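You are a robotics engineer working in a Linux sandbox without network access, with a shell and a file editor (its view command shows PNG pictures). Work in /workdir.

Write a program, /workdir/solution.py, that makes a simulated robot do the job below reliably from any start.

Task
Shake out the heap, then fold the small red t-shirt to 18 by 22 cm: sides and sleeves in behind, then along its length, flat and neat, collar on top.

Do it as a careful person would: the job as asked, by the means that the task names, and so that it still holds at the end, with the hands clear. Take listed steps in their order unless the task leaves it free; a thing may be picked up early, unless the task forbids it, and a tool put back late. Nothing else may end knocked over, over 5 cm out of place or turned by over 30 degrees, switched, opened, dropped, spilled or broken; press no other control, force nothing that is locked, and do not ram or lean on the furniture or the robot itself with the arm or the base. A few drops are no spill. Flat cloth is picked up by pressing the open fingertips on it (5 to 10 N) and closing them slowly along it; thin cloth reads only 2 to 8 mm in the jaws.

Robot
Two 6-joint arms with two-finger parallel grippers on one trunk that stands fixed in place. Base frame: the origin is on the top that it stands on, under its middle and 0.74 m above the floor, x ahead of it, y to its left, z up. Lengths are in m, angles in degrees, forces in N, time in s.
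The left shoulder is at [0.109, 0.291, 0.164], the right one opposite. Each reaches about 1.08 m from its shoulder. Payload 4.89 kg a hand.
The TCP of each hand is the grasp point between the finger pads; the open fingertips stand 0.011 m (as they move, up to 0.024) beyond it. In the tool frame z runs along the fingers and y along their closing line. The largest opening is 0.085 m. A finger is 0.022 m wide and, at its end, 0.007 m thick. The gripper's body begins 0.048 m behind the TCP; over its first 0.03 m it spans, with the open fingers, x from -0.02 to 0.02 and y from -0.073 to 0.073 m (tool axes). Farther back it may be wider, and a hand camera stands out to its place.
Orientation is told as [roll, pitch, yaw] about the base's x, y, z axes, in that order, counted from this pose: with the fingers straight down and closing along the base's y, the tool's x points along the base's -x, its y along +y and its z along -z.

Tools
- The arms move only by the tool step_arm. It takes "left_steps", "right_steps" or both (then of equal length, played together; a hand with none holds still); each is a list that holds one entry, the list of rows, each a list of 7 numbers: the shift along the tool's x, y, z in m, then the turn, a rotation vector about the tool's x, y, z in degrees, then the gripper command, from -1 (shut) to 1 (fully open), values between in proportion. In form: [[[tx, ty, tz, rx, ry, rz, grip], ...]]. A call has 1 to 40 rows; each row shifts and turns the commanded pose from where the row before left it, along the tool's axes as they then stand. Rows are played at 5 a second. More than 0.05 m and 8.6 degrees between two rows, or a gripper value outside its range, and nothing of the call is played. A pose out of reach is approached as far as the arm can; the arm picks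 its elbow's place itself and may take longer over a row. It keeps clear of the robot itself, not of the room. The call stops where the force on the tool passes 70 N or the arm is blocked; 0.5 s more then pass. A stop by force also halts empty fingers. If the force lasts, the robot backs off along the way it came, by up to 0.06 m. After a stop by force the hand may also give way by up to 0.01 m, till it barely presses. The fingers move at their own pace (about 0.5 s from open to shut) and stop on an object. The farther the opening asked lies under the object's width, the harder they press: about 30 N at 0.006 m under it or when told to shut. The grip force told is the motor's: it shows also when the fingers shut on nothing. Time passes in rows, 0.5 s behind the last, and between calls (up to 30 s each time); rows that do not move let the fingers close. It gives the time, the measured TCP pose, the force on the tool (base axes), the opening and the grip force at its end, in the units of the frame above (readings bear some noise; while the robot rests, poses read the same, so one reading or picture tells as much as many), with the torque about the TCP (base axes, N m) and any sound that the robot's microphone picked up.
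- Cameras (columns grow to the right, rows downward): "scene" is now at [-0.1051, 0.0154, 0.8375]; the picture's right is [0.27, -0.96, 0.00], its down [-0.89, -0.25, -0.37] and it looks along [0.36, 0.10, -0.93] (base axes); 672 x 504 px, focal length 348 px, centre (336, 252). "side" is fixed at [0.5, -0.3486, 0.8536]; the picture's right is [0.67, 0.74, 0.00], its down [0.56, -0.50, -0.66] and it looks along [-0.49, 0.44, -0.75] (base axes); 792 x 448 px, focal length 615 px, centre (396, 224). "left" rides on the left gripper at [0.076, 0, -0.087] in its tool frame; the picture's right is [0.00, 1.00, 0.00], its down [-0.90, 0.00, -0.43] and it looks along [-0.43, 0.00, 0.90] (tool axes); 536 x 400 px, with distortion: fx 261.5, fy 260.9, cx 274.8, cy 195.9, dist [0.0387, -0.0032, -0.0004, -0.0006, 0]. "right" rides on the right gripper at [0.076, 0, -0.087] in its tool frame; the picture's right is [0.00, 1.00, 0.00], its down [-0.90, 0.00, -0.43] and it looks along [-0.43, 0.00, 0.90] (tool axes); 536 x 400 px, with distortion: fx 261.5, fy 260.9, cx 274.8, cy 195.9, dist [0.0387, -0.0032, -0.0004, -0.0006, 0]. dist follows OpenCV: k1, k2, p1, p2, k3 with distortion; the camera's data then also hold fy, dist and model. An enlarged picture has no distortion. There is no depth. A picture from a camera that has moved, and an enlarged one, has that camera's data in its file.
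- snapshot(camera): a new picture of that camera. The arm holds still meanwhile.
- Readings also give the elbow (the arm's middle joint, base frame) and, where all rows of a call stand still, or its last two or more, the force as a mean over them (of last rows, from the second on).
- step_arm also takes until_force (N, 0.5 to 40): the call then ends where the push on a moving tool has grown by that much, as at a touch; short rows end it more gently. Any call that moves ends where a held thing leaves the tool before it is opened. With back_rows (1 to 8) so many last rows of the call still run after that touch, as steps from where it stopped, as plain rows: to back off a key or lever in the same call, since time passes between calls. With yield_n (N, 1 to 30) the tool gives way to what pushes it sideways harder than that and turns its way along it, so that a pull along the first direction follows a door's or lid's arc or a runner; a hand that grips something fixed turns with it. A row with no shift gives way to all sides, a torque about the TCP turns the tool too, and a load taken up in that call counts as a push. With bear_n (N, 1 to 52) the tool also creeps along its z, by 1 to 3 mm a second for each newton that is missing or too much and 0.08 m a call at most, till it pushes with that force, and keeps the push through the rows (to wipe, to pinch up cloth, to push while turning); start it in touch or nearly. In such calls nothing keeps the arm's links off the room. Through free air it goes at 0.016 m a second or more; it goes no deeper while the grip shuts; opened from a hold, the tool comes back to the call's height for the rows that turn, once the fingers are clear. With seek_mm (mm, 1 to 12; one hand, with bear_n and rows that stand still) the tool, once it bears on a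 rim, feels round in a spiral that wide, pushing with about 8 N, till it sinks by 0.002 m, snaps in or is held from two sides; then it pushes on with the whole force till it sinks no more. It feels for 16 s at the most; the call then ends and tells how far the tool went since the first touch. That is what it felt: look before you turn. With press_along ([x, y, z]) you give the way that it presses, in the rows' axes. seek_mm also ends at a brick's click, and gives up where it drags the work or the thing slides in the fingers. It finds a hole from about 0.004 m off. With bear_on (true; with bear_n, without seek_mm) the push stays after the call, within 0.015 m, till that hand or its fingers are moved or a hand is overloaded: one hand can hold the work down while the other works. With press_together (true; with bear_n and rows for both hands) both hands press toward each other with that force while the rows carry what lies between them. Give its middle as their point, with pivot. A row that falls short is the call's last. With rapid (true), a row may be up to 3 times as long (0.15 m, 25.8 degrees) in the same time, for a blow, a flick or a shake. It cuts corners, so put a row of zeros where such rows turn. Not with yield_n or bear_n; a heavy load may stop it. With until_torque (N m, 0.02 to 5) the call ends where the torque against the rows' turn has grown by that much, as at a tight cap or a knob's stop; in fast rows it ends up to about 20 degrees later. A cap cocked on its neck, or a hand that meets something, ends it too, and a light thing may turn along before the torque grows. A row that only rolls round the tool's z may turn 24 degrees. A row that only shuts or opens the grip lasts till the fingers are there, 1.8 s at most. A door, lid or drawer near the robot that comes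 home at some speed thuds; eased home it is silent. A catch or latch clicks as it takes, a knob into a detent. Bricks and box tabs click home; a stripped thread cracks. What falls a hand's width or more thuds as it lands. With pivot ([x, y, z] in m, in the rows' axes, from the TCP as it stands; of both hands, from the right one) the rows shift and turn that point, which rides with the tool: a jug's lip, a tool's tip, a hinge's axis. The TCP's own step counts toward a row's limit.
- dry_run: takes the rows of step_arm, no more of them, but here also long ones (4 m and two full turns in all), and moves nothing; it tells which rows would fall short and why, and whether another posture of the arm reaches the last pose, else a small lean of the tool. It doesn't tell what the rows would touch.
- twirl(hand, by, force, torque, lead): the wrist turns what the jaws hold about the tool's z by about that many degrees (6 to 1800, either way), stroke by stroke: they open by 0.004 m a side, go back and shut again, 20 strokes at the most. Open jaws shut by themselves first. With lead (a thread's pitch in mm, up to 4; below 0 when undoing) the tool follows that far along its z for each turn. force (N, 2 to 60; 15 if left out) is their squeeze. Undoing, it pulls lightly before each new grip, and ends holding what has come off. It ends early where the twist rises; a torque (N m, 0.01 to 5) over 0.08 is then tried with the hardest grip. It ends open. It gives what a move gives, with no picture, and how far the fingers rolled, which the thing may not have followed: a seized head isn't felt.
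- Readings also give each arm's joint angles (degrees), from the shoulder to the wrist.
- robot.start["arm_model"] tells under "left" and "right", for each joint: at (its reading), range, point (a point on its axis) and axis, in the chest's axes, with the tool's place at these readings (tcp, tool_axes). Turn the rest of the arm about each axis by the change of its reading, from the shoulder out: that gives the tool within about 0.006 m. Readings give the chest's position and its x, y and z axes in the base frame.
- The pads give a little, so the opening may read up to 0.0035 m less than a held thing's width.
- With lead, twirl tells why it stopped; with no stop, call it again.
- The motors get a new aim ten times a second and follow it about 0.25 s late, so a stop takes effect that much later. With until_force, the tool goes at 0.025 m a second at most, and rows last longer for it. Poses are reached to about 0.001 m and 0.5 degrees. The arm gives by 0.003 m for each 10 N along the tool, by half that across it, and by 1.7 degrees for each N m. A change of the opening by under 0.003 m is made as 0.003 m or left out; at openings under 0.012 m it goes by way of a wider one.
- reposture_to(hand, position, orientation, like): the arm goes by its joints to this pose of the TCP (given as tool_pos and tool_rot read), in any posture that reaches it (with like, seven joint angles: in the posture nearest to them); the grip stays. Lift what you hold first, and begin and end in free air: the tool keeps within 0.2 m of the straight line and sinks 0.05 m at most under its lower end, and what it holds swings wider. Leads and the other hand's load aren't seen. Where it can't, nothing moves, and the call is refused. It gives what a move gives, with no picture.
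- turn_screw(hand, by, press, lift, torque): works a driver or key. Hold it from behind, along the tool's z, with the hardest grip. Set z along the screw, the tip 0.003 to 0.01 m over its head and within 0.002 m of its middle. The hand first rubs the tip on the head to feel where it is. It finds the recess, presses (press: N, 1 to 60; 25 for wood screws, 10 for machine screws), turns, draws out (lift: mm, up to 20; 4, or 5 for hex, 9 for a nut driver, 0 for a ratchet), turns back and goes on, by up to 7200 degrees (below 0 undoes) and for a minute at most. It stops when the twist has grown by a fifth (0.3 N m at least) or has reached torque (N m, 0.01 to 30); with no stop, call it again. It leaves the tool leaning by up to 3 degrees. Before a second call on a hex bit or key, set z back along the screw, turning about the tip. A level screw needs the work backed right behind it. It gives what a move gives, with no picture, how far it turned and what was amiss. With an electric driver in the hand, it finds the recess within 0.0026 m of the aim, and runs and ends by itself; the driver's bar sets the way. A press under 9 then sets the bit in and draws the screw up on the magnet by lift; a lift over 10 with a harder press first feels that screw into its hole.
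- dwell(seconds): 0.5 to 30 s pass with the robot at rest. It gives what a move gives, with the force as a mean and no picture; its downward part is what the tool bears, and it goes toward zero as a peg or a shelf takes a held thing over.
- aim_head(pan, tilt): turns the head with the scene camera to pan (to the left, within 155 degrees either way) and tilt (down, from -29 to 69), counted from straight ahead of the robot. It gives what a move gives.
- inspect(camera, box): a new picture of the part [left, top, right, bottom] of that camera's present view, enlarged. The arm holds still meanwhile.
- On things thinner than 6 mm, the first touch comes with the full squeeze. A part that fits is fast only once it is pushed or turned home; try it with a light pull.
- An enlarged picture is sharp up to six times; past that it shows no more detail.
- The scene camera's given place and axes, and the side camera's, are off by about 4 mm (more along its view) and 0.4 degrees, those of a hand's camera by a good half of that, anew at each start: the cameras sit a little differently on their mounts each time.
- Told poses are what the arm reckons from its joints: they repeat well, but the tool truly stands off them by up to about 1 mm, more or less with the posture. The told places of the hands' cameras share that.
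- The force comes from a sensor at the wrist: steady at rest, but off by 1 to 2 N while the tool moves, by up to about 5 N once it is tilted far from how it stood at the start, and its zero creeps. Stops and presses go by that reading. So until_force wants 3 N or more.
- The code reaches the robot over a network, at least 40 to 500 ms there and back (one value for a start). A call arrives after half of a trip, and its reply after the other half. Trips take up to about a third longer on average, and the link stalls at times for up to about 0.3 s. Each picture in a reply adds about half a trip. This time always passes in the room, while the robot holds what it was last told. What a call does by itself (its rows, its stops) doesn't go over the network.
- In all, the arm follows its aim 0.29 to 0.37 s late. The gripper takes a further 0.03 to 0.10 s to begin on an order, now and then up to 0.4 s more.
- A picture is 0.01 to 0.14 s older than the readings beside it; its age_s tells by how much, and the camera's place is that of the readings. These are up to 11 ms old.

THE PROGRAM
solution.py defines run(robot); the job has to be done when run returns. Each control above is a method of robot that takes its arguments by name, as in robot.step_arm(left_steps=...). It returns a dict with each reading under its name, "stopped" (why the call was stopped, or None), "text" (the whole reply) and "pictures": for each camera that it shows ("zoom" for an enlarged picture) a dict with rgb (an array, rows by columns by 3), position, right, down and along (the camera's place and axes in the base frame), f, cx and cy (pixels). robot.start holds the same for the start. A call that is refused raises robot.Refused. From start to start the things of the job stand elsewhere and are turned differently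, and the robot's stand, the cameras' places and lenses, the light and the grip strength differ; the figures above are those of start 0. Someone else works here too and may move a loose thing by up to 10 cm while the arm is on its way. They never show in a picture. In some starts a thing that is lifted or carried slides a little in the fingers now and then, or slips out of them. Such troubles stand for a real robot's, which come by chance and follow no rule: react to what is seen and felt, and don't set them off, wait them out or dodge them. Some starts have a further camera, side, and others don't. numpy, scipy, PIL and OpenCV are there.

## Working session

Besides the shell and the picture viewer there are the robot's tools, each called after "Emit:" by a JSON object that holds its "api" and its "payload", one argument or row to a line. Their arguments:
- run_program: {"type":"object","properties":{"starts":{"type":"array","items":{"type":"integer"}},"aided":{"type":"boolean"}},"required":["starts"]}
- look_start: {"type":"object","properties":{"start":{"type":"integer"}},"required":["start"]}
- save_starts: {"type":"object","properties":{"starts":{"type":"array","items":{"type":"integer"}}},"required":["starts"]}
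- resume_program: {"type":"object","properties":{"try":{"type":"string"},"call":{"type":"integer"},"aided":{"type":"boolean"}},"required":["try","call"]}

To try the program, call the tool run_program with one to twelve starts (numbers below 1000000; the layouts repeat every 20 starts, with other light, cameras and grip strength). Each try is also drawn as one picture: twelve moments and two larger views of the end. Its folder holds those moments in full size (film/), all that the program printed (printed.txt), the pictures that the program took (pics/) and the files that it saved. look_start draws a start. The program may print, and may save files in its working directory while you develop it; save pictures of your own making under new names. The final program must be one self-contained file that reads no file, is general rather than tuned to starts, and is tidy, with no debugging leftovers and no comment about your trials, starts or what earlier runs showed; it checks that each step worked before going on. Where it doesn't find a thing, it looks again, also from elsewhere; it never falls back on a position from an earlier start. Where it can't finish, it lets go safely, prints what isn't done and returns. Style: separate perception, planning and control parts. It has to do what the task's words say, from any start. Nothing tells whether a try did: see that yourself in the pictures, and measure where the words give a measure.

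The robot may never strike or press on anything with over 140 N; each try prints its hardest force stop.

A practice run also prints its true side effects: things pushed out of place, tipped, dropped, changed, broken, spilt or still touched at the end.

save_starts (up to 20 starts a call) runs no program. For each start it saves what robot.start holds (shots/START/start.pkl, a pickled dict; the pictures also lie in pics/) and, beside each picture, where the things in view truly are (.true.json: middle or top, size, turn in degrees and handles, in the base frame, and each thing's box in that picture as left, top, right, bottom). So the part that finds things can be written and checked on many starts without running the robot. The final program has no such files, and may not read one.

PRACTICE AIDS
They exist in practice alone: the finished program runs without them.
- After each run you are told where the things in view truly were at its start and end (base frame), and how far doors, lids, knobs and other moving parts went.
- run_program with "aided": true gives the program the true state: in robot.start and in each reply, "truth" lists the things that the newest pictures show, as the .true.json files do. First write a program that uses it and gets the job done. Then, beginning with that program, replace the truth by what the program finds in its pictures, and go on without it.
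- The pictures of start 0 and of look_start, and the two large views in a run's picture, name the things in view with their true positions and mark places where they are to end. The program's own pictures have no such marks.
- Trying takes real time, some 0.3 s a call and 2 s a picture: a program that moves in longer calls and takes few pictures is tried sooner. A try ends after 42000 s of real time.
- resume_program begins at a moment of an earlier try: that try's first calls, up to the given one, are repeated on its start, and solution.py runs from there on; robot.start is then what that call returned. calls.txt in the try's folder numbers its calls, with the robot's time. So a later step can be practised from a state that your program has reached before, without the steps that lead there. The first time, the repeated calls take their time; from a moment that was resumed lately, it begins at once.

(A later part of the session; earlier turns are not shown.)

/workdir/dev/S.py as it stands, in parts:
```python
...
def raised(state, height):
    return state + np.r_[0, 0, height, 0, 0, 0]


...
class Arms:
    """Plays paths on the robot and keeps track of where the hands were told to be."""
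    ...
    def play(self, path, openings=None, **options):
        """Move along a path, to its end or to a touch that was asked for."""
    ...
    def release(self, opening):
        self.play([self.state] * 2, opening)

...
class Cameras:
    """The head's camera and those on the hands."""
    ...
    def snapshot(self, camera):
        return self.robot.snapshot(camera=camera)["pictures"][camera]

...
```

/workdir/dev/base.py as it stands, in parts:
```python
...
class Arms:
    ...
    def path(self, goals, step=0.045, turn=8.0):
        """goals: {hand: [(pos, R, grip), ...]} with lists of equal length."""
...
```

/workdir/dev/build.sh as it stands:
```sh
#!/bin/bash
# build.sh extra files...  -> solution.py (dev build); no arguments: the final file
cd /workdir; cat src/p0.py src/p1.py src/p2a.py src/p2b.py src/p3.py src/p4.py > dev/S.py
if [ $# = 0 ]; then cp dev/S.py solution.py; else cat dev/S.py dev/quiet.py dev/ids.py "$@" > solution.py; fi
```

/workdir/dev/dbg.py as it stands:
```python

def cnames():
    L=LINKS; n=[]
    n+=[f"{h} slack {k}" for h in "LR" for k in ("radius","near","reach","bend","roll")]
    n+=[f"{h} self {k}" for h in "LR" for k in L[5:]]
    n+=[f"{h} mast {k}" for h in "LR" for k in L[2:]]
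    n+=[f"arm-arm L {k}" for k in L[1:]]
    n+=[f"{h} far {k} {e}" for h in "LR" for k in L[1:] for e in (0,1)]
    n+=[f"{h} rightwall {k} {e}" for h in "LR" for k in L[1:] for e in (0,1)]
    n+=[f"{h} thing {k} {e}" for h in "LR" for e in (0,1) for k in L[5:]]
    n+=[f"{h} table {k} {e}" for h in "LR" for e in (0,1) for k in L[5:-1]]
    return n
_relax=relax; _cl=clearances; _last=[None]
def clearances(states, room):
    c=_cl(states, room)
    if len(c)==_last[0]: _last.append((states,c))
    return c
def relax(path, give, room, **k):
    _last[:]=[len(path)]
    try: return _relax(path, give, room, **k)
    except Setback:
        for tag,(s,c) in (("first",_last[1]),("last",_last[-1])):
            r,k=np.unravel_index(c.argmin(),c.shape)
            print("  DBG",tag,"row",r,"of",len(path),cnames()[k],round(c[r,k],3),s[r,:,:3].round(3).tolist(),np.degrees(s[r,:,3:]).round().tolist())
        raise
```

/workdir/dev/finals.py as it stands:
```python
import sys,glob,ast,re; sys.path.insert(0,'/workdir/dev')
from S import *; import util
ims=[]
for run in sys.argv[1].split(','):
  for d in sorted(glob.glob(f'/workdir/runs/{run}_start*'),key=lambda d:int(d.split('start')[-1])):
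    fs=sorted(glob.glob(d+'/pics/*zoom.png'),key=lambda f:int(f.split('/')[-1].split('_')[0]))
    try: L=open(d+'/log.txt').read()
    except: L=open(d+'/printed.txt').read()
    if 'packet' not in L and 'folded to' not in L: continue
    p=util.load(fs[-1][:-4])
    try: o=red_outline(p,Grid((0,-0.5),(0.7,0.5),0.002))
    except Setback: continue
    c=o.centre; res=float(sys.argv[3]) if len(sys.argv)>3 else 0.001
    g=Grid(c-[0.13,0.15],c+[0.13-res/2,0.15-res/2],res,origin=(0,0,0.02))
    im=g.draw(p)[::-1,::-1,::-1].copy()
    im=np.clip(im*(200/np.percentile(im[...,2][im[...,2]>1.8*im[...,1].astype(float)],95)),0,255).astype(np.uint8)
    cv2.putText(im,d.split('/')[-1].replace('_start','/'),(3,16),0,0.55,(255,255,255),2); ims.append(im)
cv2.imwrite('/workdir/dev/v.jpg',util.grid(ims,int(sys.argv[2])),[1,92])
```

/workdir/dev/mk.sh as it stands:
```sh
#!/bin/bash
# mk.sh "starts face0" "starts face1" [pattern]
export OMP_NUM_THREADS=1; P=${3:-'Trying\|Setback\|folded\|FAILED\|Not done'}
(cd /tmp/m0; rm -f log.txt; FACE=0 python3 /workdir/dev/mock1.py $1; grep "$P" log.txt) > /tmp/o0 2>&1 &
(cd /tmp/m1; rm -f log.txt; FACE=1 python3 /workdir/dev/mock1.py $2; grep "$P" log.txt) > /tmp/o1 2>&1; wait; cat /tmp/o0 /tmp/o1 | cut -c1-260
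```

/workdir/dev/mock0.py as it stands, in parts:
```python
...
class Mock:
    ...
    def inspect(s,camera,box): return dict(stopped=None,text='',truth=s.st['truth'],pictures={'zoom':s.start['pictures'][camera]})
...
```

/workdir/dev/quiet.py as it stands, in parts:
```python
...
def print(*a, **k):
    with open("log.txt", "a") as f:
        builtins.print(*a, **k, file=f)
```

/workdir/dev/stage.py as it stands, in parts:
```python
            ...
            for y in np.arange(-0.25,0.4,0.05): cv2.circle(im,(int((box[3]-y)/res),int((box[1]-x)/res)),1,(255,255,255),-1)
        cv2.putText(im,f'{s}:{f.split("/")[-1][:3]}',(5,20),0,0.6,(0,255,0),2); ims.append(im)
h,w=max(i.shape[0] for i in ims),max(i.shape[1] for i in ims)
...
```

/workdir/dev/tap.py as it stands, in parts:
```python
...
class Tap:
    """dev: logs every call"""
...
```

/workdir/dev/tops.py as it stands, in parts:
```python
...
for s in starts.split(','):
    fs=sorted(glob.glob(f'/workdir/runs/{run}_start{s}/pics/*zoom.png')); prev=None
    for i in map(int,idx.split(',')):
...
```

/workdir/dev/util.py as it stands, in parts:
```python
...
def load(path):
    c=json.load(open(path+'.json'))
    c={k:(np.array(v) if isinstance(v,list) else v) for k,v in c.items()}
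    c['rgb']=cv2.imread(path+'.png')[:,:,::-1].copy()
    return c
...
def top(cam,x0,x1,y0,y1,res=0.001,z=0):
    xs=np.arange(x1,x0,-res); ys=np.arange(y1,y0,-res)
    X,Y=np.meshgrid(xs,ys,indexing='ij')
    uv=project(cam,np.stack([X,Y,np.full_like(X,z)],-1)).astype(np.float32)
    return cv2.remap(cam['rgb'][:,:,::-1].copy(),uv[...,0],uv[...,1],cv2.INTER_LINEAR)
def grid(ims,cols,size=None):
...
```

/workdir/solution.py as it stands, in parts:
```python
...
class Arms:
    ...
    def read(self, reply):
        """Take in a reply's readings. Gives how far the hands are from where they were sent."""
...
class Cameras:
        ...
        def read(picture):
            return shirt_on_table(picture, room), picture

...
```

```bash
cd /workdir; dev/build.sh dev/tap.py dev/dbg.py dev/log.py; time dev/mk.sh "0 1 2 3" "4 5 6 10"; dev/build.sh; python - <<'E'
import ast,re,collections
s=open('/workdir/solution.py').read(); t=ast.parse(s)
names=collections.Counter(re.findall(r'[A-Za-z_]\w*',s))
for n in ast.walk(t):
    if isinstance(n,(ast.FunctionDef,ast.ClassDef)) and names[n.name]<2: print('unused def',n.name)
    if isinstance(n,ast.Name) and isinstance(n.ctx,ast.Store) and names[n.id]<2: print('unused',n.id)
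    if isinstance(n,ast.arg) and names[n.arg]<2: print('unused arg',n.arg)
    if isinstance(n,ast.Attribute) and isinstance(n.ctx,ast.Store) and names[n.attr]<2: print('unused attr',n.attr)
print(max(map(len,s.splitlines())),len(s.splitlines()),re.findall(r'\n{4,}',s))
E
grep -n -B3 -A1 '^# ----' solution.py | head -70
```

```text
== mock 0 clock 148.4
== mock 1 clock 147.2
== mock 2 clock 147.8
== mock 3 clock 147.6
The shirt is folded to 17.0 by 24.0 cm
The shirt is folded to 17.1 by 24.0 cm
The shirt is folded to 17.0 by 24.0 cm
The shirt is folded to 17.1 by 24.0 cm
== mock 4 clock 187.8
== mock 5 clock 184.8
== mock 6 clock 188.0
== mock 10 clock 187.2
The shirt is folded to 17.1 by 24.0 cm
The shirt is folded to 17.0 by 24.0 cm
The shirt is folded to 17.0 by 24.0 cm
The shirt is folded to 17.0 by 23.9 cm
120 1234 []
51-    return (angle + math.pi) % (2 * math.pi) - math.pi
52-
53-
54:# --------------------------------------------------------------------------
55-# Perception
56:# --------------------------------------------------------------------------
57-
--
344-    best = np.unravel_index(score.argmax(), score.shape)
345-    return shifts[best], score[best]
346-
347:# --------------------------------------------------------------------------
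348-# Planning: the arms' shape and clear paths
349:# --------------------------------------------------------------------------
350-
--
498-        path.extend(np.linspace(start, end, math.ceil(rows - 1e-6) + 1)[1:])
499-    return np.array(path)
500-
501:# --------------------------------------------------------------------------
502-# Planning: where to grip
503:# --------------------------------------------------------------------------
504-
--
614-    return make_fold(places, [SHOULDER_REST] * 2, line, -body.along, LENGTH_OPENING, LENGTH_SWEEP)
615-
616-
617:# --------------------------------------------------------------------------
618-# Planning: moves with the cloth
619:# --------------------------------------------------------------------------
620-
--
827-def plan_fold(fold, room):
828-    return plan_pinch(fold.grips, lambda pinch, grips: fold_path(pinch, grips, fold), room)
829-
830:# --------------------------------------------------------------------------
831-# Control
832:# --------------------------------------------------------------------------
833-
--
995-            return self.search(read)
996-
997-
998:# --------------------------------------------------------------------------
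999-# The job
1000:# --------------------------------------------------------------------------
1001-
real	0m42.213s
user	1m15.331s
sys	0m0.676s
```

```bash
cd /workdir; for f in src/p1.py src/p2a.py src/p2b.py src/p3.py src/p4.py src/p0.py; do python - "$f" <<'E'
import sys
f=sys.argv[1]; s=open(f).read().strip('\n')+'\n'
open(f,'w').write(s if f.endswith('p0.py') else '\n\n'+s)
E
done; dev/build.sh; grep -n -B3 -A1 '^# ----' solution.py | grep -c "^[0-9]*-$"; python -c "import solution; print('ok')"; cp solution.py dev/clean_024.py
```

```text
18
ok
```

Emit:
{"api": "run_program", "payload": {
  "starts": [100,101,102,103,104,105,106,107,108,109,110,111]
}}

```text
start 100: the program ran to its end; ended at 280 s after 114 calls; force stops 0; side effects: none; picture: runs/024_start100/film.png
truly, at the start (base frame, m): small red t-shirt middle [0.188, 0.07, 0.032], its own corners (two of the hem, then the upper outer ends) [[0.109, 0.066, 0.001], [0.181, 0.075, 0.001], [0.237, -0.028, 0.001], [0.133, 0.147, 0.001]], the middle of its top edge [0.272, 0.048, 0.005], 20% lying open; welcome sign middle [0.567, -0.114, 0.025], turned -90.0 degrees
truly, at the end (base frame, m): small red t-shirt middle [0.284, -0.065, 0.015], its own corners (two of the hem, then the upper outer ends) [[0.32, -0.194, 0.016], [0.282, -0.191, 0.017], [0.25, -0.026, 0.015], [0.321, -0.033, 0.009]], the middle of its top edge [0.283, -0.148, 0.012], 28% lying open; ironing basket middle [0.41, -0.398, 0.045], turned -1.0 degrees; welcome sign middle [0.567, -0.114, 0.025], turned -90.0 degrees
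Trying again: the hands cannot reach the places to pinch
Trying again: the hands cannot reach the places to pinch
The shirt is folded to 16.5 by 22.7 cm

start 101: the program ran to its end; ended at 227 s after 99 calls; force stops 0; side effects: none; picture: runs/024_start101/film.png
truly, at the start (base frame, m): small red t-shirt middle [0.232, 0.052, 0.032], its own corners (two of the hem, then the upper outer ends) [[0.311, 0.056, 0.001], [0.239, 0.047, 0.001], [0.183, 0.15, 0.001], [0.287, -0.025, 0.001]], the middle of its top edge [0.148, 0.074, 0.005], 20% lying open; welcome sign middle [0.617, -0.114, 0.025], turned -90.0 degrees; ironing basket middle [0.472, -0.413, 0.045], turned 2.0 degrees
truly, at the end (base frame, m): small red t-shirt middle [0.353, -0.066, 0.014], its own corners (two of the hem, then the upper outer ends) [[0.384, -0.194, 0.016], [0.324, -0.19, 0.016], [0.392, -0.051, 0.032], [0.373, -0.022, 0.017]], the middle of its top edge [0.337, -0.142, 0.01], 28% lying open; ironing basket middle [0.472, -0.413, 0.045], turned 2.0 degrees; welcome sign middle [0.617, -0.114, 0.025], turned -90.0 degrees
The shirt is folded to 17.8 by 22.0 cm

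start 102: the program ran to its end; ended at 189 s after 81 calls; force stops 0; side effects: none; picture: runs/024_start102/film.png
truly, at the start (base frame, m): small red t-shirt middle [0.238, 0.07, 0.032], its own corners (two of the hem, then the upper outer ends) [[0.159, 0.066, 0.001], [0.231, 0.075, 0.001], [0.287, -0.028, 0.001], [0.183, 0.147, 0.001]], the middle of its top edge [0.322, 0.048, 0.005], 20% lying open; welcome sign middle [0.617, -0.114, 0.025], turned -90.0 degrees
truly, at the end (base frame, m): small red t-shirt middle [0.353, -0.056, 0.013], its own corners (two of the hem, then the upper outer ends) [[0.383, -0.176, 0.013], [0.322, -0.177, 0.018], [0.395, -0.06, 0.024], [0.392, -0.053, 0.011]], the middle of its top edge [0.343, -0.141, 0.013], 29% lying open; ironing basket middle [0.454, -0.409, 0.045], turned 0.0 degrees; welcome sign middle [0.617, -0.114, 0.025], turned -90.0 degrees
The shirt is folded to 17.8 by 22.4 cm

start 103: the program ran to its end; ended at 213 s after 91 calls; force stops 0; side effects: none; picture: runs/024_start103/film.png
truly, at the start (base frame, m): small red t-shirt middle [0.232, 0.052, 0.032], its own corners (two of the hem, then the upper outer ends) [[0.311, 0.056, 0.001], [0.239, 0.047, 0.001], [0.183, 0.15, 0.001], [0.287, -0.025, 0.001]], the middle of its top edge [0.148, 0.074, 0.005], 20% lying open; welcome sign middle [0.617, -0.114, 0.025], turned -90.0 degrees; ironing basket middle [0.517, -0.411, 0.045], turned 0.0 degrees
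truly, at the end (base frame, m): small red t-shirt middle [0.347, -0.059, 0.014], its own corners (two of the hem, then the upper outer ends) [[0.393, -0.176, 0.012], [0.326, -0.18, 0.015], [0.387, -0.05, 0.027], [0.368, -0.016, 0.006]], the middle of its top edge [0.36, -0.14, 0.013], 28% lying open; ironing basket middle [0.517, -0.411, 0.045], turned 0.0 degrees; welcome sign middle [0.617, -0.114, 0.025], turned -90.0 degrees
The shirt is folded to 17.5 by 21.7 cm

start 104: the program ran to its end; ended at 170 s after 76 calls; force stops 0; side effects: none; picture: runs/024_start104/film.png
truly, at the start (base frame, m): small red t-shirt middle [0.238, 0.07, 0.032], its own corners (two of the hem, then the upper outer ends) [[0.159, 0.066, 0.001], [0.231, 0.075, 0.001], [0.287, -0.028, 0.001], [0.183, 0.147, 0.001]], the middle of its top edge [0.322, 0.048, 0.005], 20% lying open; welcome sign middle [0.617, -0.114, 0.025], turned -90.0 degrees; ironing basket middle [0.507, -0.414, 0.045], turned -1.0 degrees
truly, at the end (base frame, m): small red t-shirt middle [0.362, -0.057, 0.014], its own corners (two of the hem, then the upper outer ends) [[0.387, -0.185, 0.012], [0.332, -0.186, 0.018], [0.409, -0.04, 0.027], [0.382, -0.044, 0.007]], the middle of its top edge [0.355, -0.138, 0.017], 28% lying open; ironing basket middle [0.507, -0.414, 0.045], turned -1.0 degrees; welcome sign middle [0.617, -0.114, 0.025], turned -90.0 degrees
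The shirt is folded to 17.8 by 22.5 cm

start 105: the program ran to its end; ended at 226 s after 91 calls; force stops 0; side effects: none; picture: runs/024_start105/film.png
truly, at the start (base frame, m): small red t-shirt middle [0.232, 0.052, 0.032], its own corners (two of the hem, then the upper outer ends) [[0.311, 0.056, 0.001], [0.239, 0.047, 0.001], [0.183, 0.15, 0.001], [0.287, -0.025, 0.001]], the middle of its top edge [0.148, 0.074, 0.005], 20% lying open; welcome sign middle [0.617, -0.114, 0.025], turned -90.0 degrees; ironing basket middle [0.517, -0.411, 0.045], turned 0.0 degrees
truly, at the end (base frame, m): small red t-shirt middle [0.346, -0.069, 0.014], its own corners (two of the hem, then the upper outer ends) [[0.378, -0.178, 0.013], [0.321, -0.189, 0.015], [0.385, -0.055, 0.032], [0.377, -0.072, 0.016]], the middle of its top edge [0.345, -0.159, 0.006], 27% lying open; ironing basket middle [0.517, -0.411, 0.045], turned 0.0 degrees; welcome sign middle [0.617, -0.114, 0.025], turned -90.0 degrees
The shirt is folded to 17.8 by 21.4 cm

start 106: the program ran to its end; ended at 223 s after 99 calls; force stops 0; side effects: none; picture: runs/024_start106/film.png
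truly, at the start (base frame, m): small red t-shirt middle [0.182, 0.052, 0.032], its own corners (two of the hem, then the upper outer ends) [[0.261, 0.056, 0.001], [0.189, 0.047, 0.001], [0.133, 0.15, 0.001], [0.237, -0.025, 0.001]], the middle of its top edge [0.098, 0.074, 0.005], 20% lying open; welcome sign middle [0.567, -0.114, 0.025], turned -90.0 degrees
truly, at the end (base frame, m): small red t-shirt middle [0.324, -0.072, 0.013], its own corners (two of the hem, then the upper outer ends) [[0.347, -0.181, 0.019], [0.304, -0.174, 0.015], [0.378, -0.066, 0.022], [0.319, -0.103, 0.004]], the middle of its top edge [0.31, -0.165, 0.012], 26% lying open; ironing basket middle [0.472, -0.401, 0.045], turned 1.0 degrees; welcome sign middle [0.567, -0.114, 0.025], turned -90.0 degrees
The shirt is folded to 17.1 by 21.0 cm

start 107: the program ran to its end; ended at 202 s after 84 calls; force stops 0; side effects: none; picture: runs/024_start107/film.png
truly, at the start (base frame, m): small red t-shirt middle [0.238, 0.07, 0.032], its own corners (two of the hem, then the upper outer ends) [[0.159, 0.066, 0.001], [0.231, 0.075, 0.001], [0.287, -0.028, 0.001], [0.183, 0.147, 0.001]], the middle of its top edge [0.322, 0.048, 0.005], 20% lying open; welcome sign middle [0.617, -0.114, 0.025], turned -90.0 degrees
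truly, at the end (base frame, m): small red t-shirt middle [0.341, -0.066, 0.013], its own corners (two of the hem, then the upper outer ends) [[0.351, -0.187, 0.007], [0.3, -0.193, 0.01], [0.391, -0.05, 0.019], [0.372, -0.045, 0.016]], the middle of its top edge [0.339, -0.157, 0.023], 28% lying open; ironing basket middle [0.524, -0.415, 0.045], turned -1.0 degrees; welcome sign middle [0.617, -0.114, 0.025], turned -90.0 degrees
The shirt is folded to 17.8 by 22.0 cm

start 108: the program ran to its end; ended at 163 s after 75 calls; force stops 0; side effects: none; picture: runs/024_start108/film.png
truly, at the start (base frame, m): small red t-shirt middle [0.188, 0.07, 0.032], its own corners (two of the hem, then the upper outer ends) [[0.109, 0.066, 0.001], [0.181, 0.075, 0.001], [0.237, -0.028, 0.001], [0.133, 0.147, 0.001]], the middle of its top edge [0.272, 0.048, 0.005], 20% lying open; welcome sign middle [0.567, -0.114, 0.025], turned -90.0 degrees
truly, at the end (base frame, m): small red t-shirt middle [0.291, -0.07, 0.014], its own corners (two of the hem, then the upper outer ends) [[0.296, -0.182, 0.011], [0.279, -0.186, 0.011], [0.322, -0.056, 0.018], [0.316, -0.082, 0.008]], the middle of its top edge [0.295, -0.154, 0.021], 28% lying open; ironing basket middle [0.467, -0.411, 0.045], turned 0.0 degrees; welcome sign middle [0.567, -0.114, 0.025], turned -90.0 degrees
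The shirt is folded to 17.5 by 22.7 cm

start 109: the program ran to its end; ended at 221 s after 92 calls; force stops 0; side effects: none; picture: runs/024_start109/film.png
truly, at the start (base frame, m): small red t-shirt middle [0.232, 0.052, 0.032], its own corners (two of the hem, then the upper outer ends) [[0.311, 0.056, 0.001], [0.239, 0.047, 0.001], [0.183, 0.15, 0.001], [0.287, -0.025, 0.001]], the middle of its top edge [0.148, 0.074, 0.005], 20% lying open; welcome sign middle [0.617, -0.114, 0.025], turned -90.0 degrees; ironing basket middle [0.517, -0.411, 0.045], turned 0.0 degrees
truly, at the end (base frame, m): small red t-shirt middle [0.362, -0.11, 0.014], its own corners (two of the hem, then the upper outer ends) [[0.343, -0.224, 0.004], [0.296, -0.188, 0.008], [0.398, -0.115, 0.021], [0.353, -0.109, 0.015]], the middle of its top edge [0.347, -0.191, 0.017], 30% lying open; ironing basket middle [0.517, -0.411, 0.045], turned 0.0 degrees; welcome sign middle [0.617, -0.114, 0.025], turned -90.0 degrees
The shirt is folded to 19.8 by 21.6 cm

start 110: the program ran to its end; ended at 218 s after 89 calls; force stops 0; side effects: none; picture: runs/024_start110/film.png
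truly, at the start (base frame, m): small red t-shirt middle [0.288, 0.07, 0.032], its own corners (two of the hem, then the upper outer ends) [[0.209, 0.066, 0.001], [0.281, 0.075, 0.001], [0.337, -0.028, 0.001], [0.233, 0.147, 0.001]], the middle of its top edge [0.372, 0.048, 0.005], 20% lying open; welcome sign middle [0.667, -0.114, 0.025], turned -90.0 degrees; ironing basket middle [0.567, -0.411, 0.045], turned 0.0 degrees
truly, at the end (base frame, m): small red t-shirt middle [0.375, -0.066, 0.013], its own corners (two of the hem, then the upper outer ends) [[0.393, -0.174, 0.011], [0.344, -0.172, 0.012], [0.418, -0.062, 0.022], [0.447, -0.059, 0.011]], the middle of its top edge [0.377, -0.166, 0.026], 26% lying open; ironing basket middle [0.567, -0.411, 0.045], turned 0.0 degrees; welcome sign middle [0.667, -0.114, 0.025], turned -90.0 degrees
The shirt is folded to 17.5 by 20.9 cm

start 111: the program ran to its end; ended at 223 s after 99 calls; force stops 0; side effects: none; picture: runs/024_start111/film.png
truly, at the start (base frame, m): small red t-shirt middle [0.232, 0.052, 0.032], its own corners (two of the hem, then the upper outer ends) [[0.311, 0.056, 0.001], [0.239, 0.047, 0.001], [0.183, 0.15, 0.001], [0.287, -0.025, 0.001]], the middle of its top edge [0.148, 0.074, 0.005], 20% lying open; welcome sign middle [0.617, -0.114, 0.025], turned -90.0 degrees
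truly, at the end (base frame, m): small red t-shirt middle [0.363, -0.068, 0.013], its own corners (two of the hem, then the upper outer ends) [[0.403, -0.187, 0.015], [0.345, -0.189, 0.017], [0.41, -0.043, 0.029], [0.391, -0.056, 0.015]], the middle of its top edge [0.358, -0.158, 0.014], 28% lying open; ironing basket middle [0.512, -0.404, 0.045], turned -1.0 degrees; welcome sign middle [0.617, -0.114, 0.025], turned -90.0 degrees
The shirt is folded to 17.8 by 22.2 cm
```

```bash
cd /workdir; python dev/finals.py 024 4 0.0006
```

```text
(no output)
```

View /workdir/dev/v.jpg

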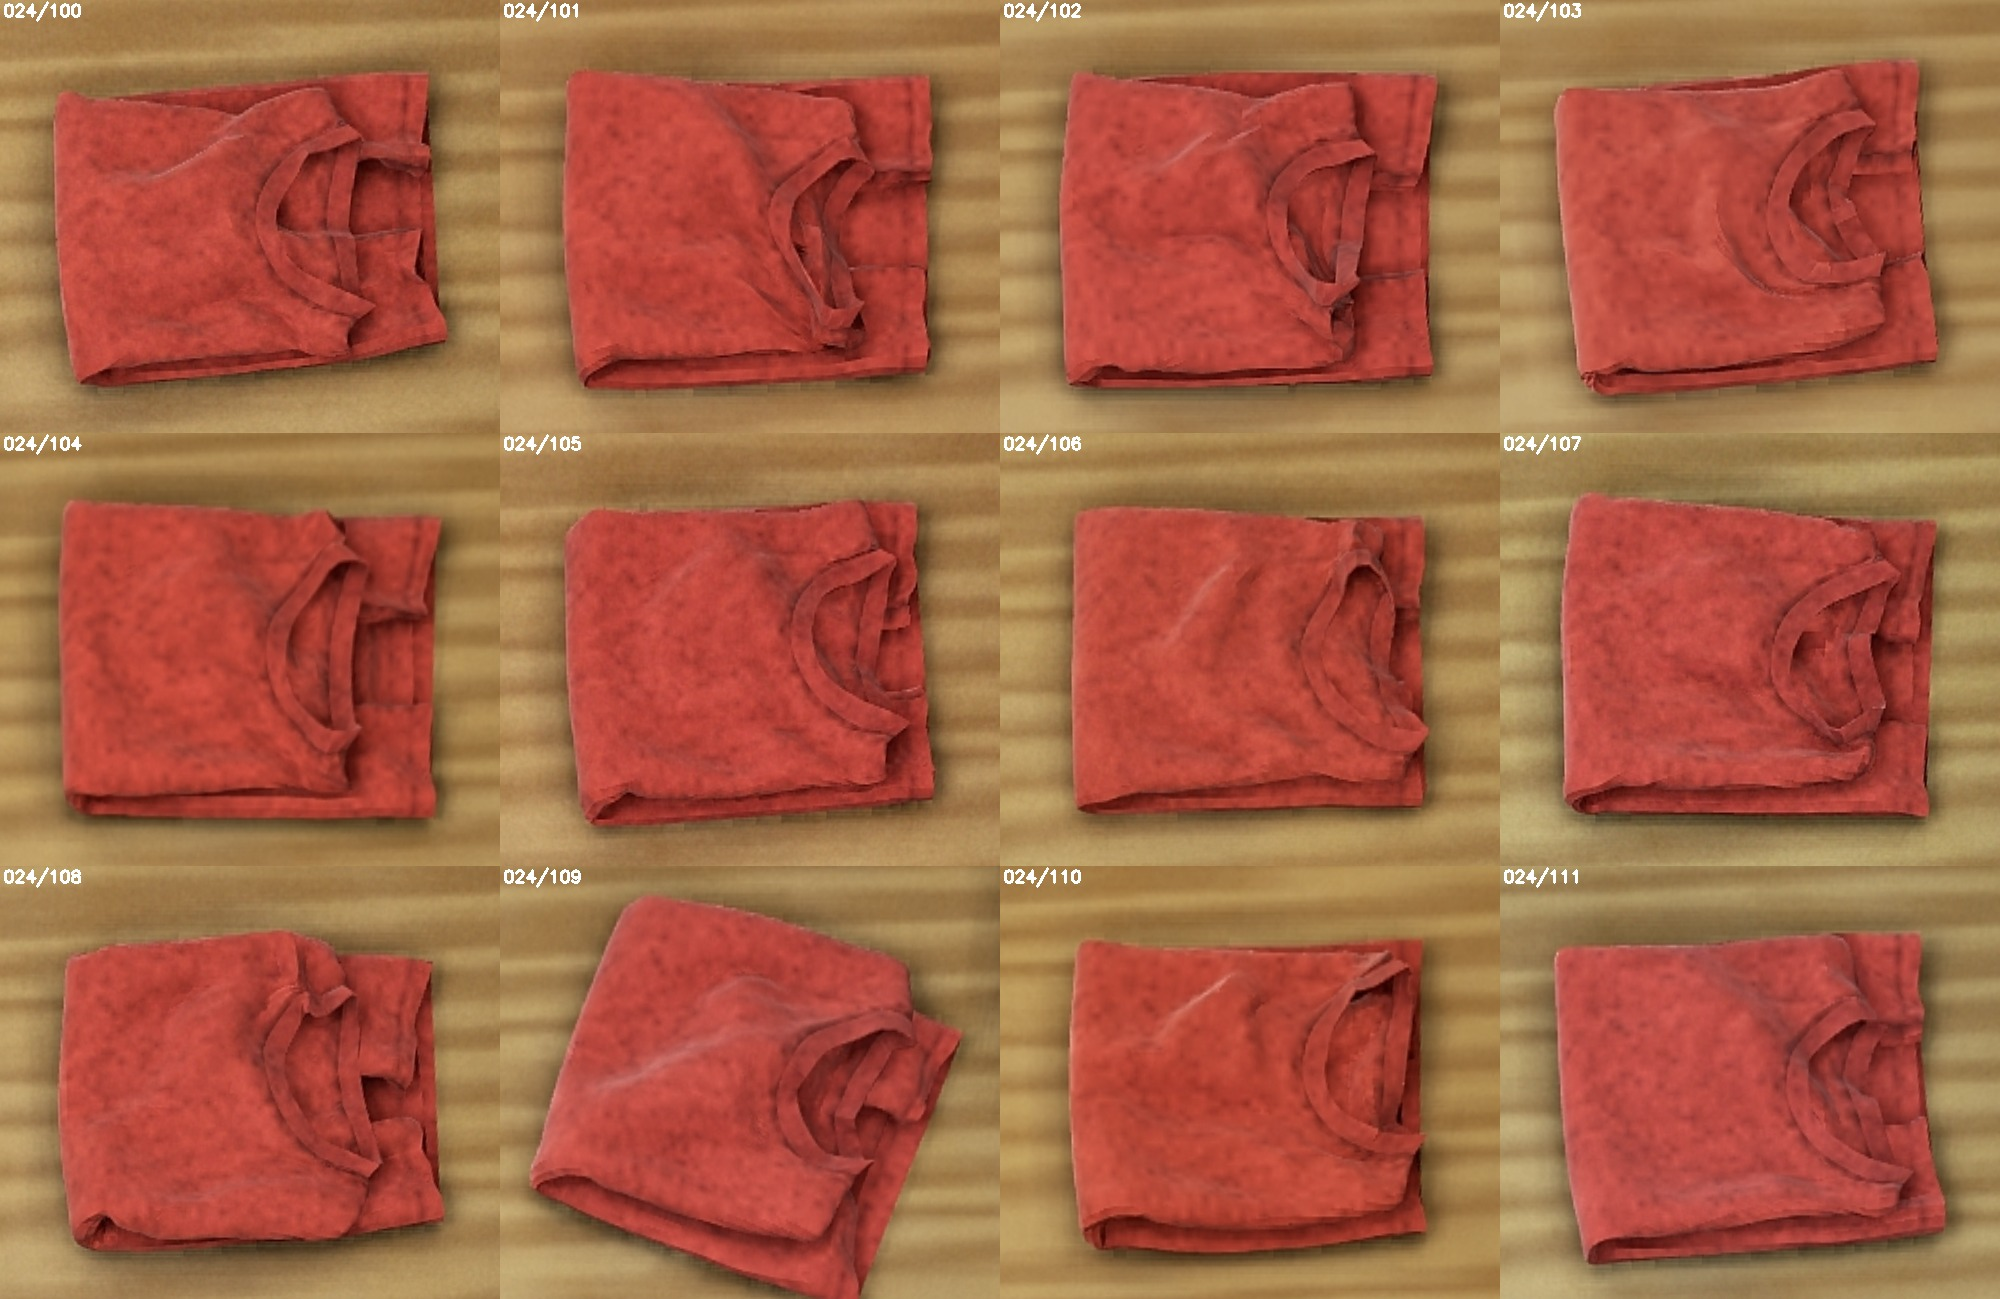

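```bash
cd /workdir; cat > dev/zooms.py <<'E'
import sys,glob; sys.path.insert(0,'/workdir/dev')
from util import *
run,starts,cols=sys.argv[1:4]; res=float(sys.argv[4]); box=eval(sys.argv[5]); last=int(sys.argv[6]) if len(sys.argv)>6 else 99; ims=[]
for s in starts.split(','):
    fs=sorted(glob.glob(f'/workdir/runs/{run}_start{s}/pics/*zoom.png')); c0=load(fs[0][:-4]); sel=[]
    for f in fs:
        c=load(f[:-4])
        if c['rgb'].shape==c0['rgb'].shape and abs(c['f']-c0['f'])<1: sel.append((f,c))
    for f,c in sel[-last:]:
        im=top(c,*box,res,0.004); g=im.astype(float); m=((g[...,1]<0.56*g[...,2])&(g[...,1]-g[...,0]<0.27*(g[...,2]-g[...,0]))&(g[...,2]>35))
        im=np.clip(im*(180/np.median(g[...,2][m])),0,255).astype(np.uint8)
        for x in np.arange(0.1,0.65,0.05):
            for y in np.arange(-0.25,0.4,0.05): cv2.circle(im,(int((box[3]-y)/res),int((box[1]-x)/res)),1,(255,255,255),-1)
        cv2.putText(im,f'{s}:{f.split("/")[-1][:3]}',(5,20),0,0.6,(0,255,0),2); ims.append(im)
cv2.imwrite('/workdir/dev/v.jpg',grid(ims,int(cols)),[1,90])
E
python dev/zooms.py 024 109,100 6 0.0018 "(0.03,0.68,-0.32,0.38)"; tail -22 runs/024_start109/calls.txt | cut -c1-200
```

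```text
71 171.8 s step_arm
72 172.8 s step_arm
73 174.3 s step_arm
74 176.9 s step_arm
75 178.3 s step_arm
76 180.1 s step_arm
77 183.7 s step_arm
78 183.8 s inspect
79 194.1 s step_arm
80 195.2 s step_arm
81 195.3 s snapshot
82 195.6 s snapshot
83 197.0 s step_arm
84 199.1 s step_arm
85 206.9 s step_arm
86 207.8 s step_arm
87 209.8 s step_arm
88 212.9 s step_arm
89 214.3 s step_arm
90 216.1 s step_arm
91 221.1 s step_arm
92 221.2 s inspect
```

View /workdir/dev/v.jpg

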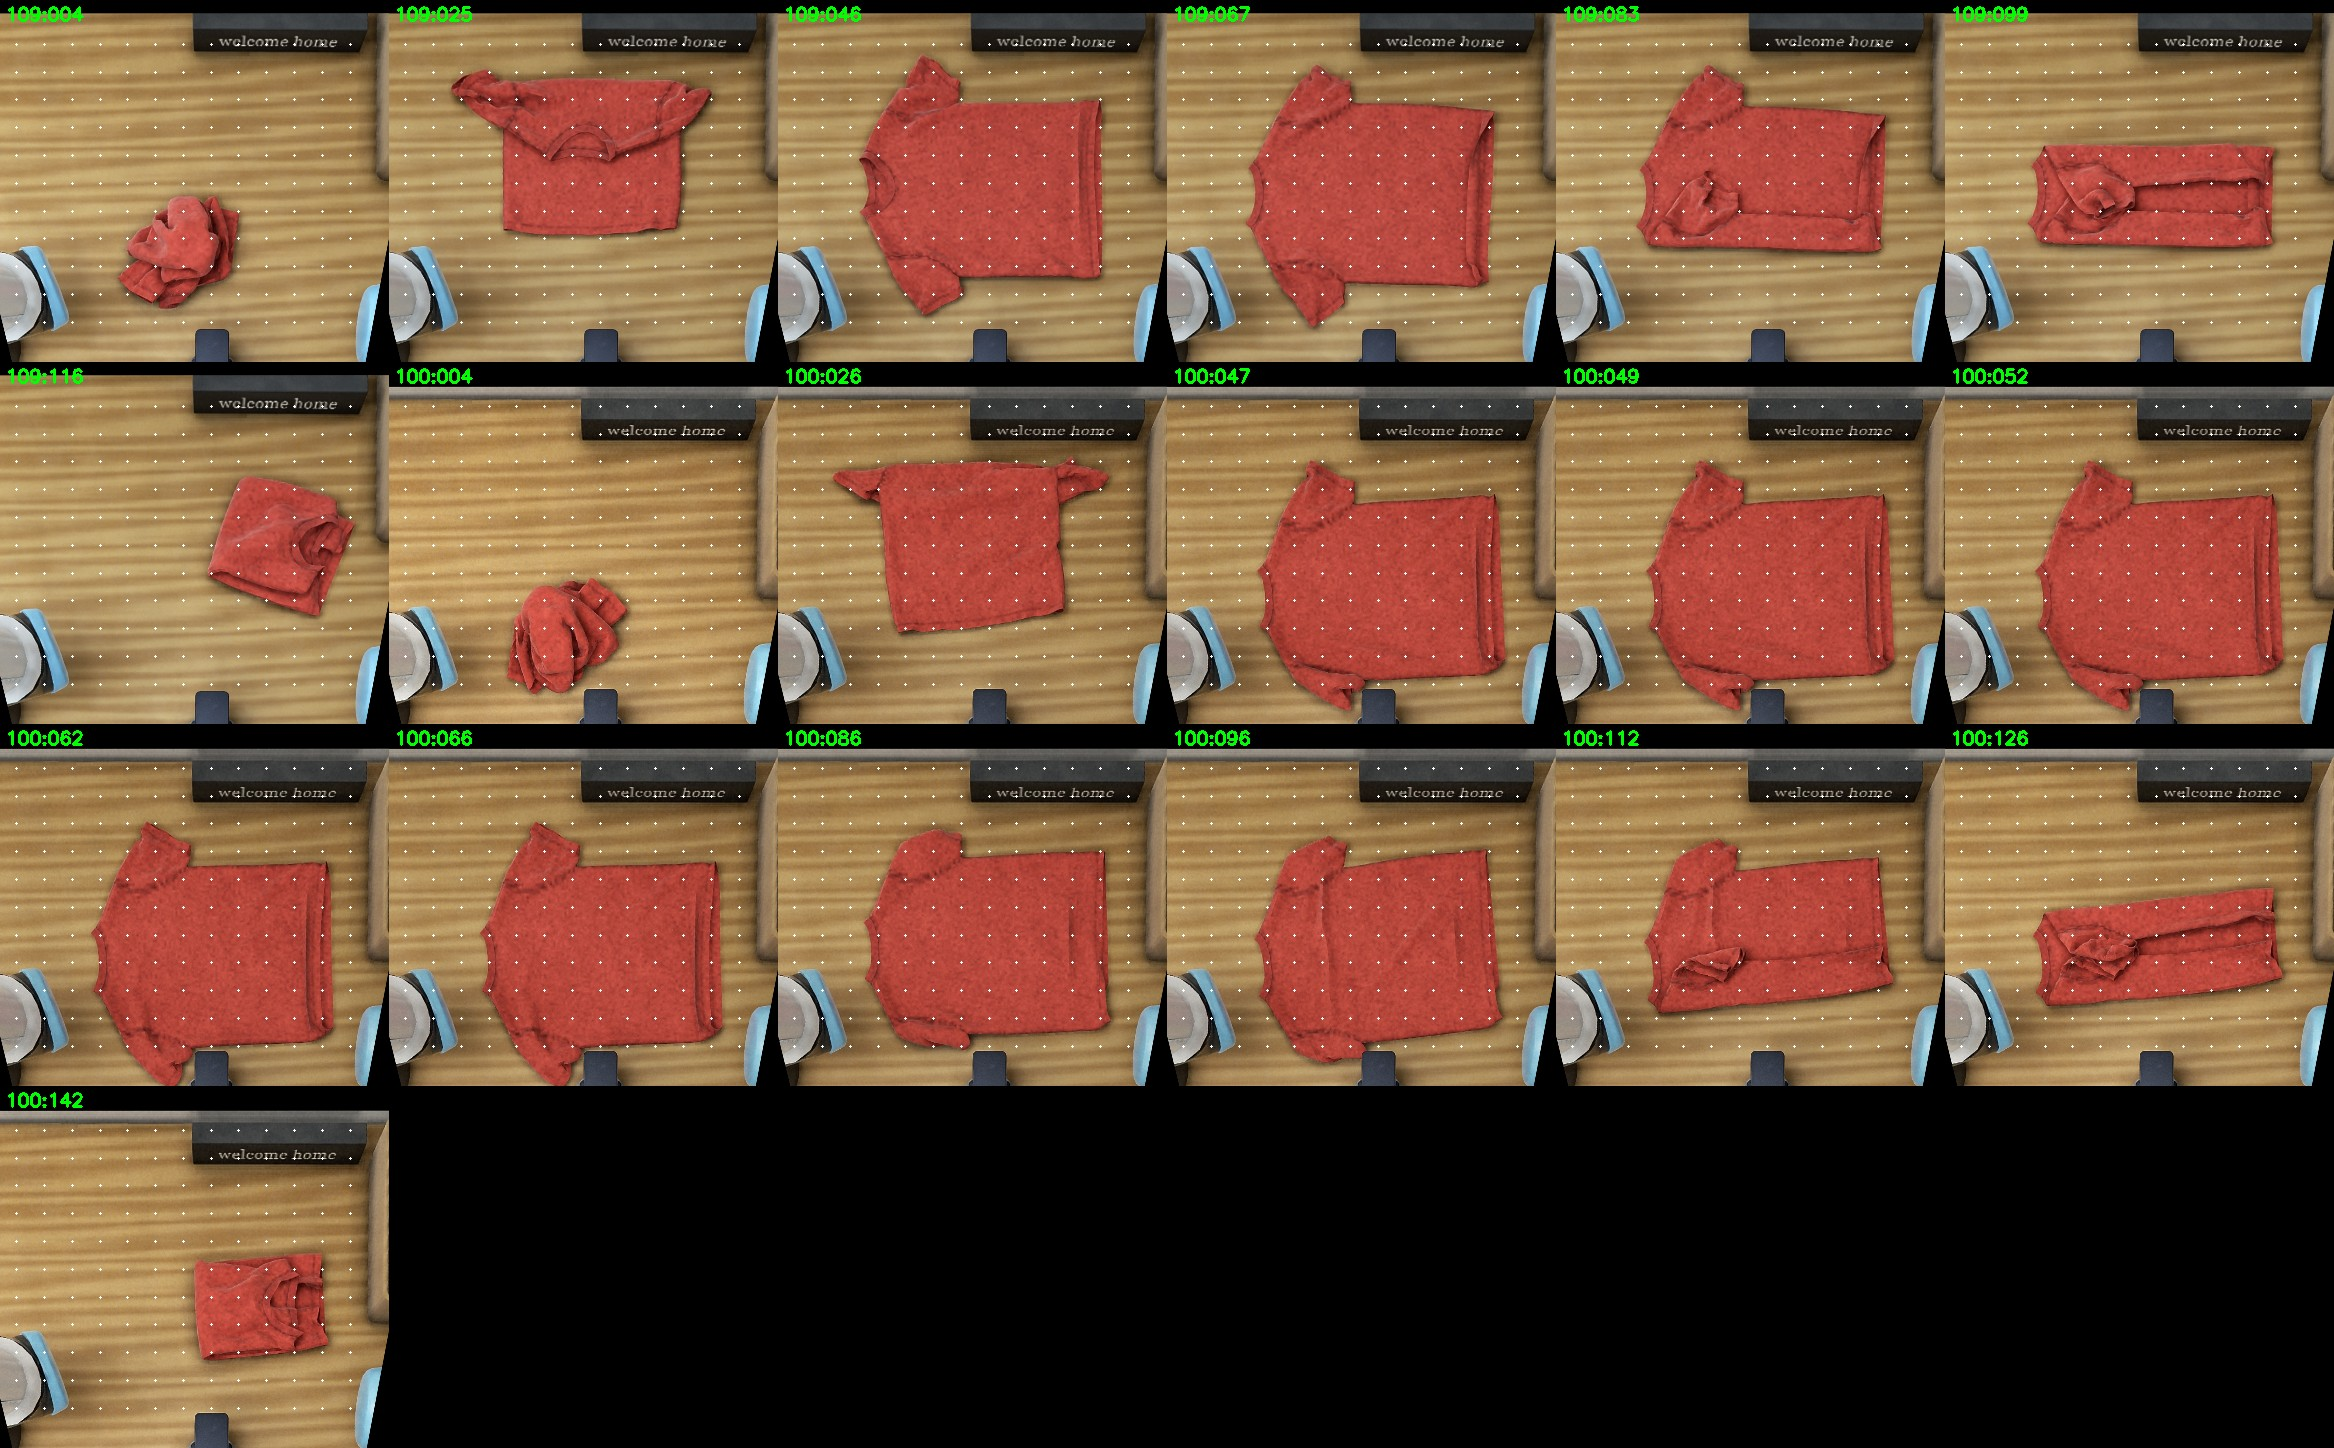

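```bash
cd /workdir; ls runs/024_start109 runs/024_start109/film; ls runs/024_start109/pics | tail -30 | tr '\n' ' '
```

```text
runs/024_start109:
calls.txt
film
film.png
pics
printed.txt
solution.py

runs/024_start109/film:
00_0s.png
01_8s.png
02_35s.png
03_49s.png
04_62s.png
05_91s.png
06_104s.png
07_132s.png
08_150s.png
09_172s.png
10_207s.png
11_221s.png
039_zoom.json 039_zoom.png 046_zoom.json 046_zoom.png 049_left.json 049_left.png 050_right.json 050_right.png 060_zoom.json 060_zoom.png 067_zoom.json 067_zoom.png 069_left.json 069_left.png 070_right.json 070_right.png 083_zoom.json 083_zoom.png 086_left.json 086_left.png 087_right.json 087_right.png 099_zoom.json 099_zoom.png 103_left.json 103_left.png 104_right.json 104_right.png 116_zoom.json 116_zoom.png 
```

View /workdir/runs/024_start109/film.png

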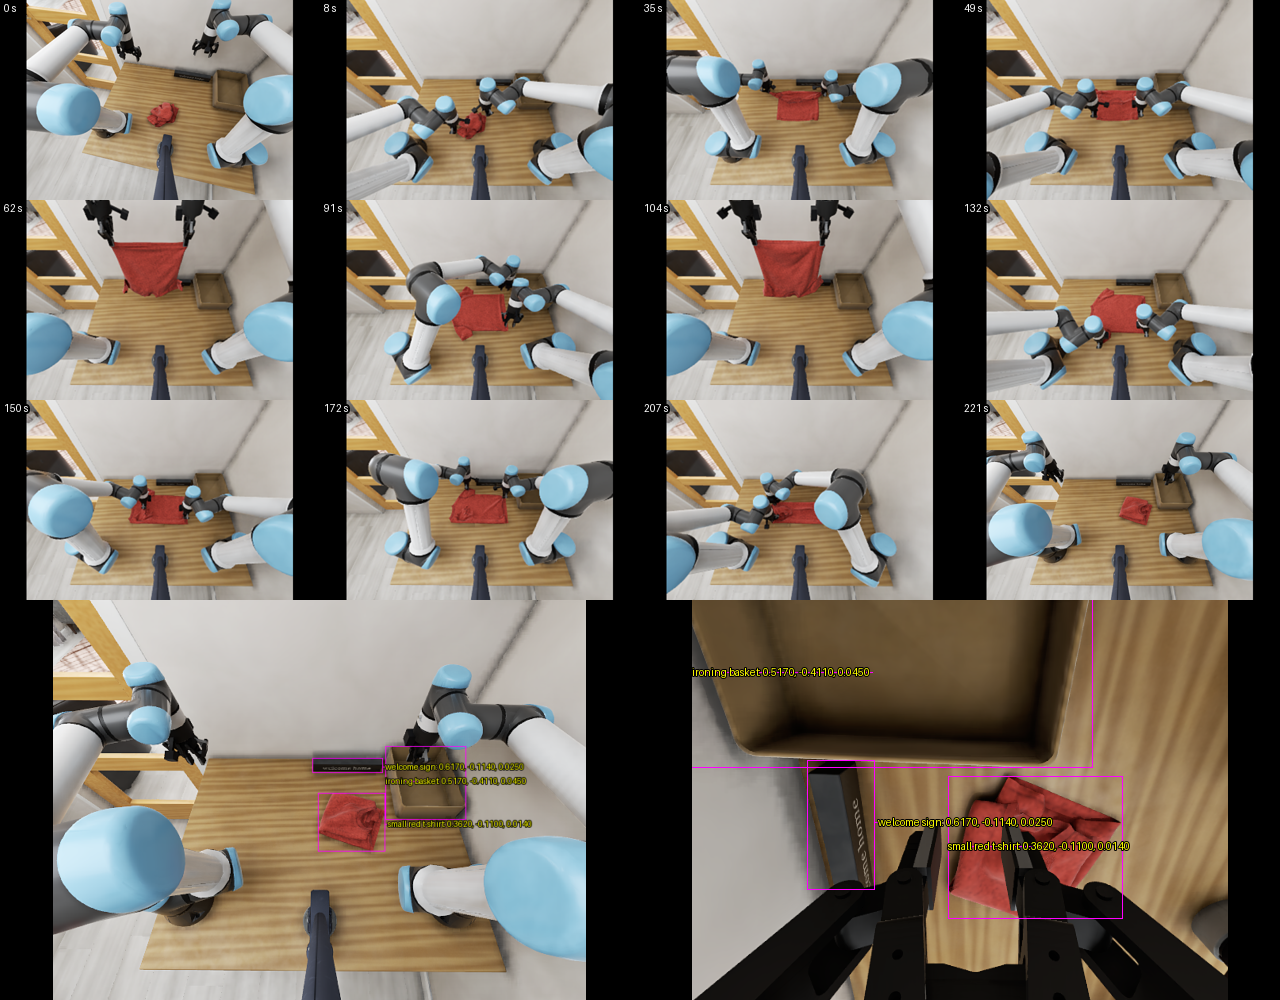

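```bash
cd /workdir; cat dev/tap.py; cat dev/quiet.py; cat > dev/r20.py <<'E'
# dev: watch the release of the length fold
def run(robot):
    r = Tap(robot); arms = Arms(r); cams = Cameras(r)
    arms.opening[:] = 0; arms.read(robot.start)
    print("state", arms.state.round(4).tolist(), arms.widths)
    def shots():
        cams.snapshot("left"); cams.snapshot("right")
        r.inspect(camera="scene", box=[300, 220, 440, 330])
    shots()
    arms.release(0.016); shots()
    way = np.r_[0.0, -1.0, 0, 0, 0, 0]; s0 = arms.state.copy()
    for k in (2, 5):
        arms.play([s0 + 0.012 * j * way for j in range(1 if k == 2 else 3, k + 1)], 0.031); shots()
    arms.play([raised(arms.state, 0.02), raised(arms.state, 0.04), raised(arms.state, 0.06)]); shots()
E
dev/build.sh dev/tap.py dev/r20.py; python -c "import solution"; cd /workdir; rm -f log.txt
```

```text
import time
class Tap:
    """dev: logs every call"""
    def __init__(s, robot):
        s.r = robot; s.start = robot.start; s.Refused = robot.Refused; s.T = None; s.n = 0
        s.note(robot.start)
    def note(s, r):
        for t in r.get("truth", []) or []:
            if "shirt" in t["name"]:
                s.T = t
                print("   TRUTH", {k: v for k, v in t.items() if k not in ("name", "box")})
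    def __getattr__(s, name):
        def call(**kw):
            t = time.time()
            r = getattr(s.r, name)(**kw)
            s.n += 1
            o = {k: v for k, v in kw.items() if not k.endswith("_steps")}
            n = len(kw["left_steps"][0]) if "left_steps" in kw else ""
            print("#%d" % s.n, name, n, o, "real %.0f" % (time.time() - t), "clock", r.get("clock"), r.get("stopped") or "")
            if name == "step_arm":
                for h in HANDS:
                    print("     ", h[0], r[h + "_tool_pos"], r[h + "_tool_rot"], "F", r[h + "_contact_force"], "w", r[h + "_grip_width"], r[h + "_grip_force"])
                extra = [l for l in r["text"].split("\n") if not l.startswith(("left_", "right_", "clock", "chest", "head", "left joints", "right joints", "stopped"))]
                if extra: print("      TEXT", extra)
            elif kw.get("camera") == "scene":
                s.note(r)
            return r
        return call


import builtins
def print(*a, **k):
    with open("log.txt", "a") as f:
        builtins.print(*a, **k, file=f)
```

Emit:
{"api": "resume_program", "payload": {
  "try": "024_start109",
  "call": 88
}}

```text
start 109: the program ran to its end; ended at 221 s after 19 calls; force stops 0; side effects: wj tee is still touched; picture: runs/025_start109/film.png
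truly, at the start (base frame, m): small red t-shirt middle [0.232, 0.052, 0.032], its own corners (two of the hem, then the upper outer ends) [[0.311, 0.056, 0.001], [0.239, 0.047, 0.001], [0.183, 0.15, 0.001], [0.287, -0.025, 0.001]], the middle of its top edge [0.148, 0.074, 0.005], 20% lying open; welcome sign middle [0.617, -0.114, 0.025], turned -90.0 degrees; ironing basket middle [0.517, -0.411, 0.045], turned 0.0 degrees
truly, at the end (base frame, m): small red t-shirt middle [0.338, -0.083, 0.02], its own corners (two of the hem, then the upper outer ends) [[0.354, -0.201, 0.005], [0.301, -0.183, 0.008], [0.371, -0.073, 0.028], [0.33, -0.061, 0.017]], the middle of its top edge [0.331, -0.151, 0.069], 29% lying open; welcome sign middle [0.617, -0.114, 0.025], turned -90.0 degrees; ironing basket middle [0.517, -0.411, 0.045], turned 0.0 degrees
```

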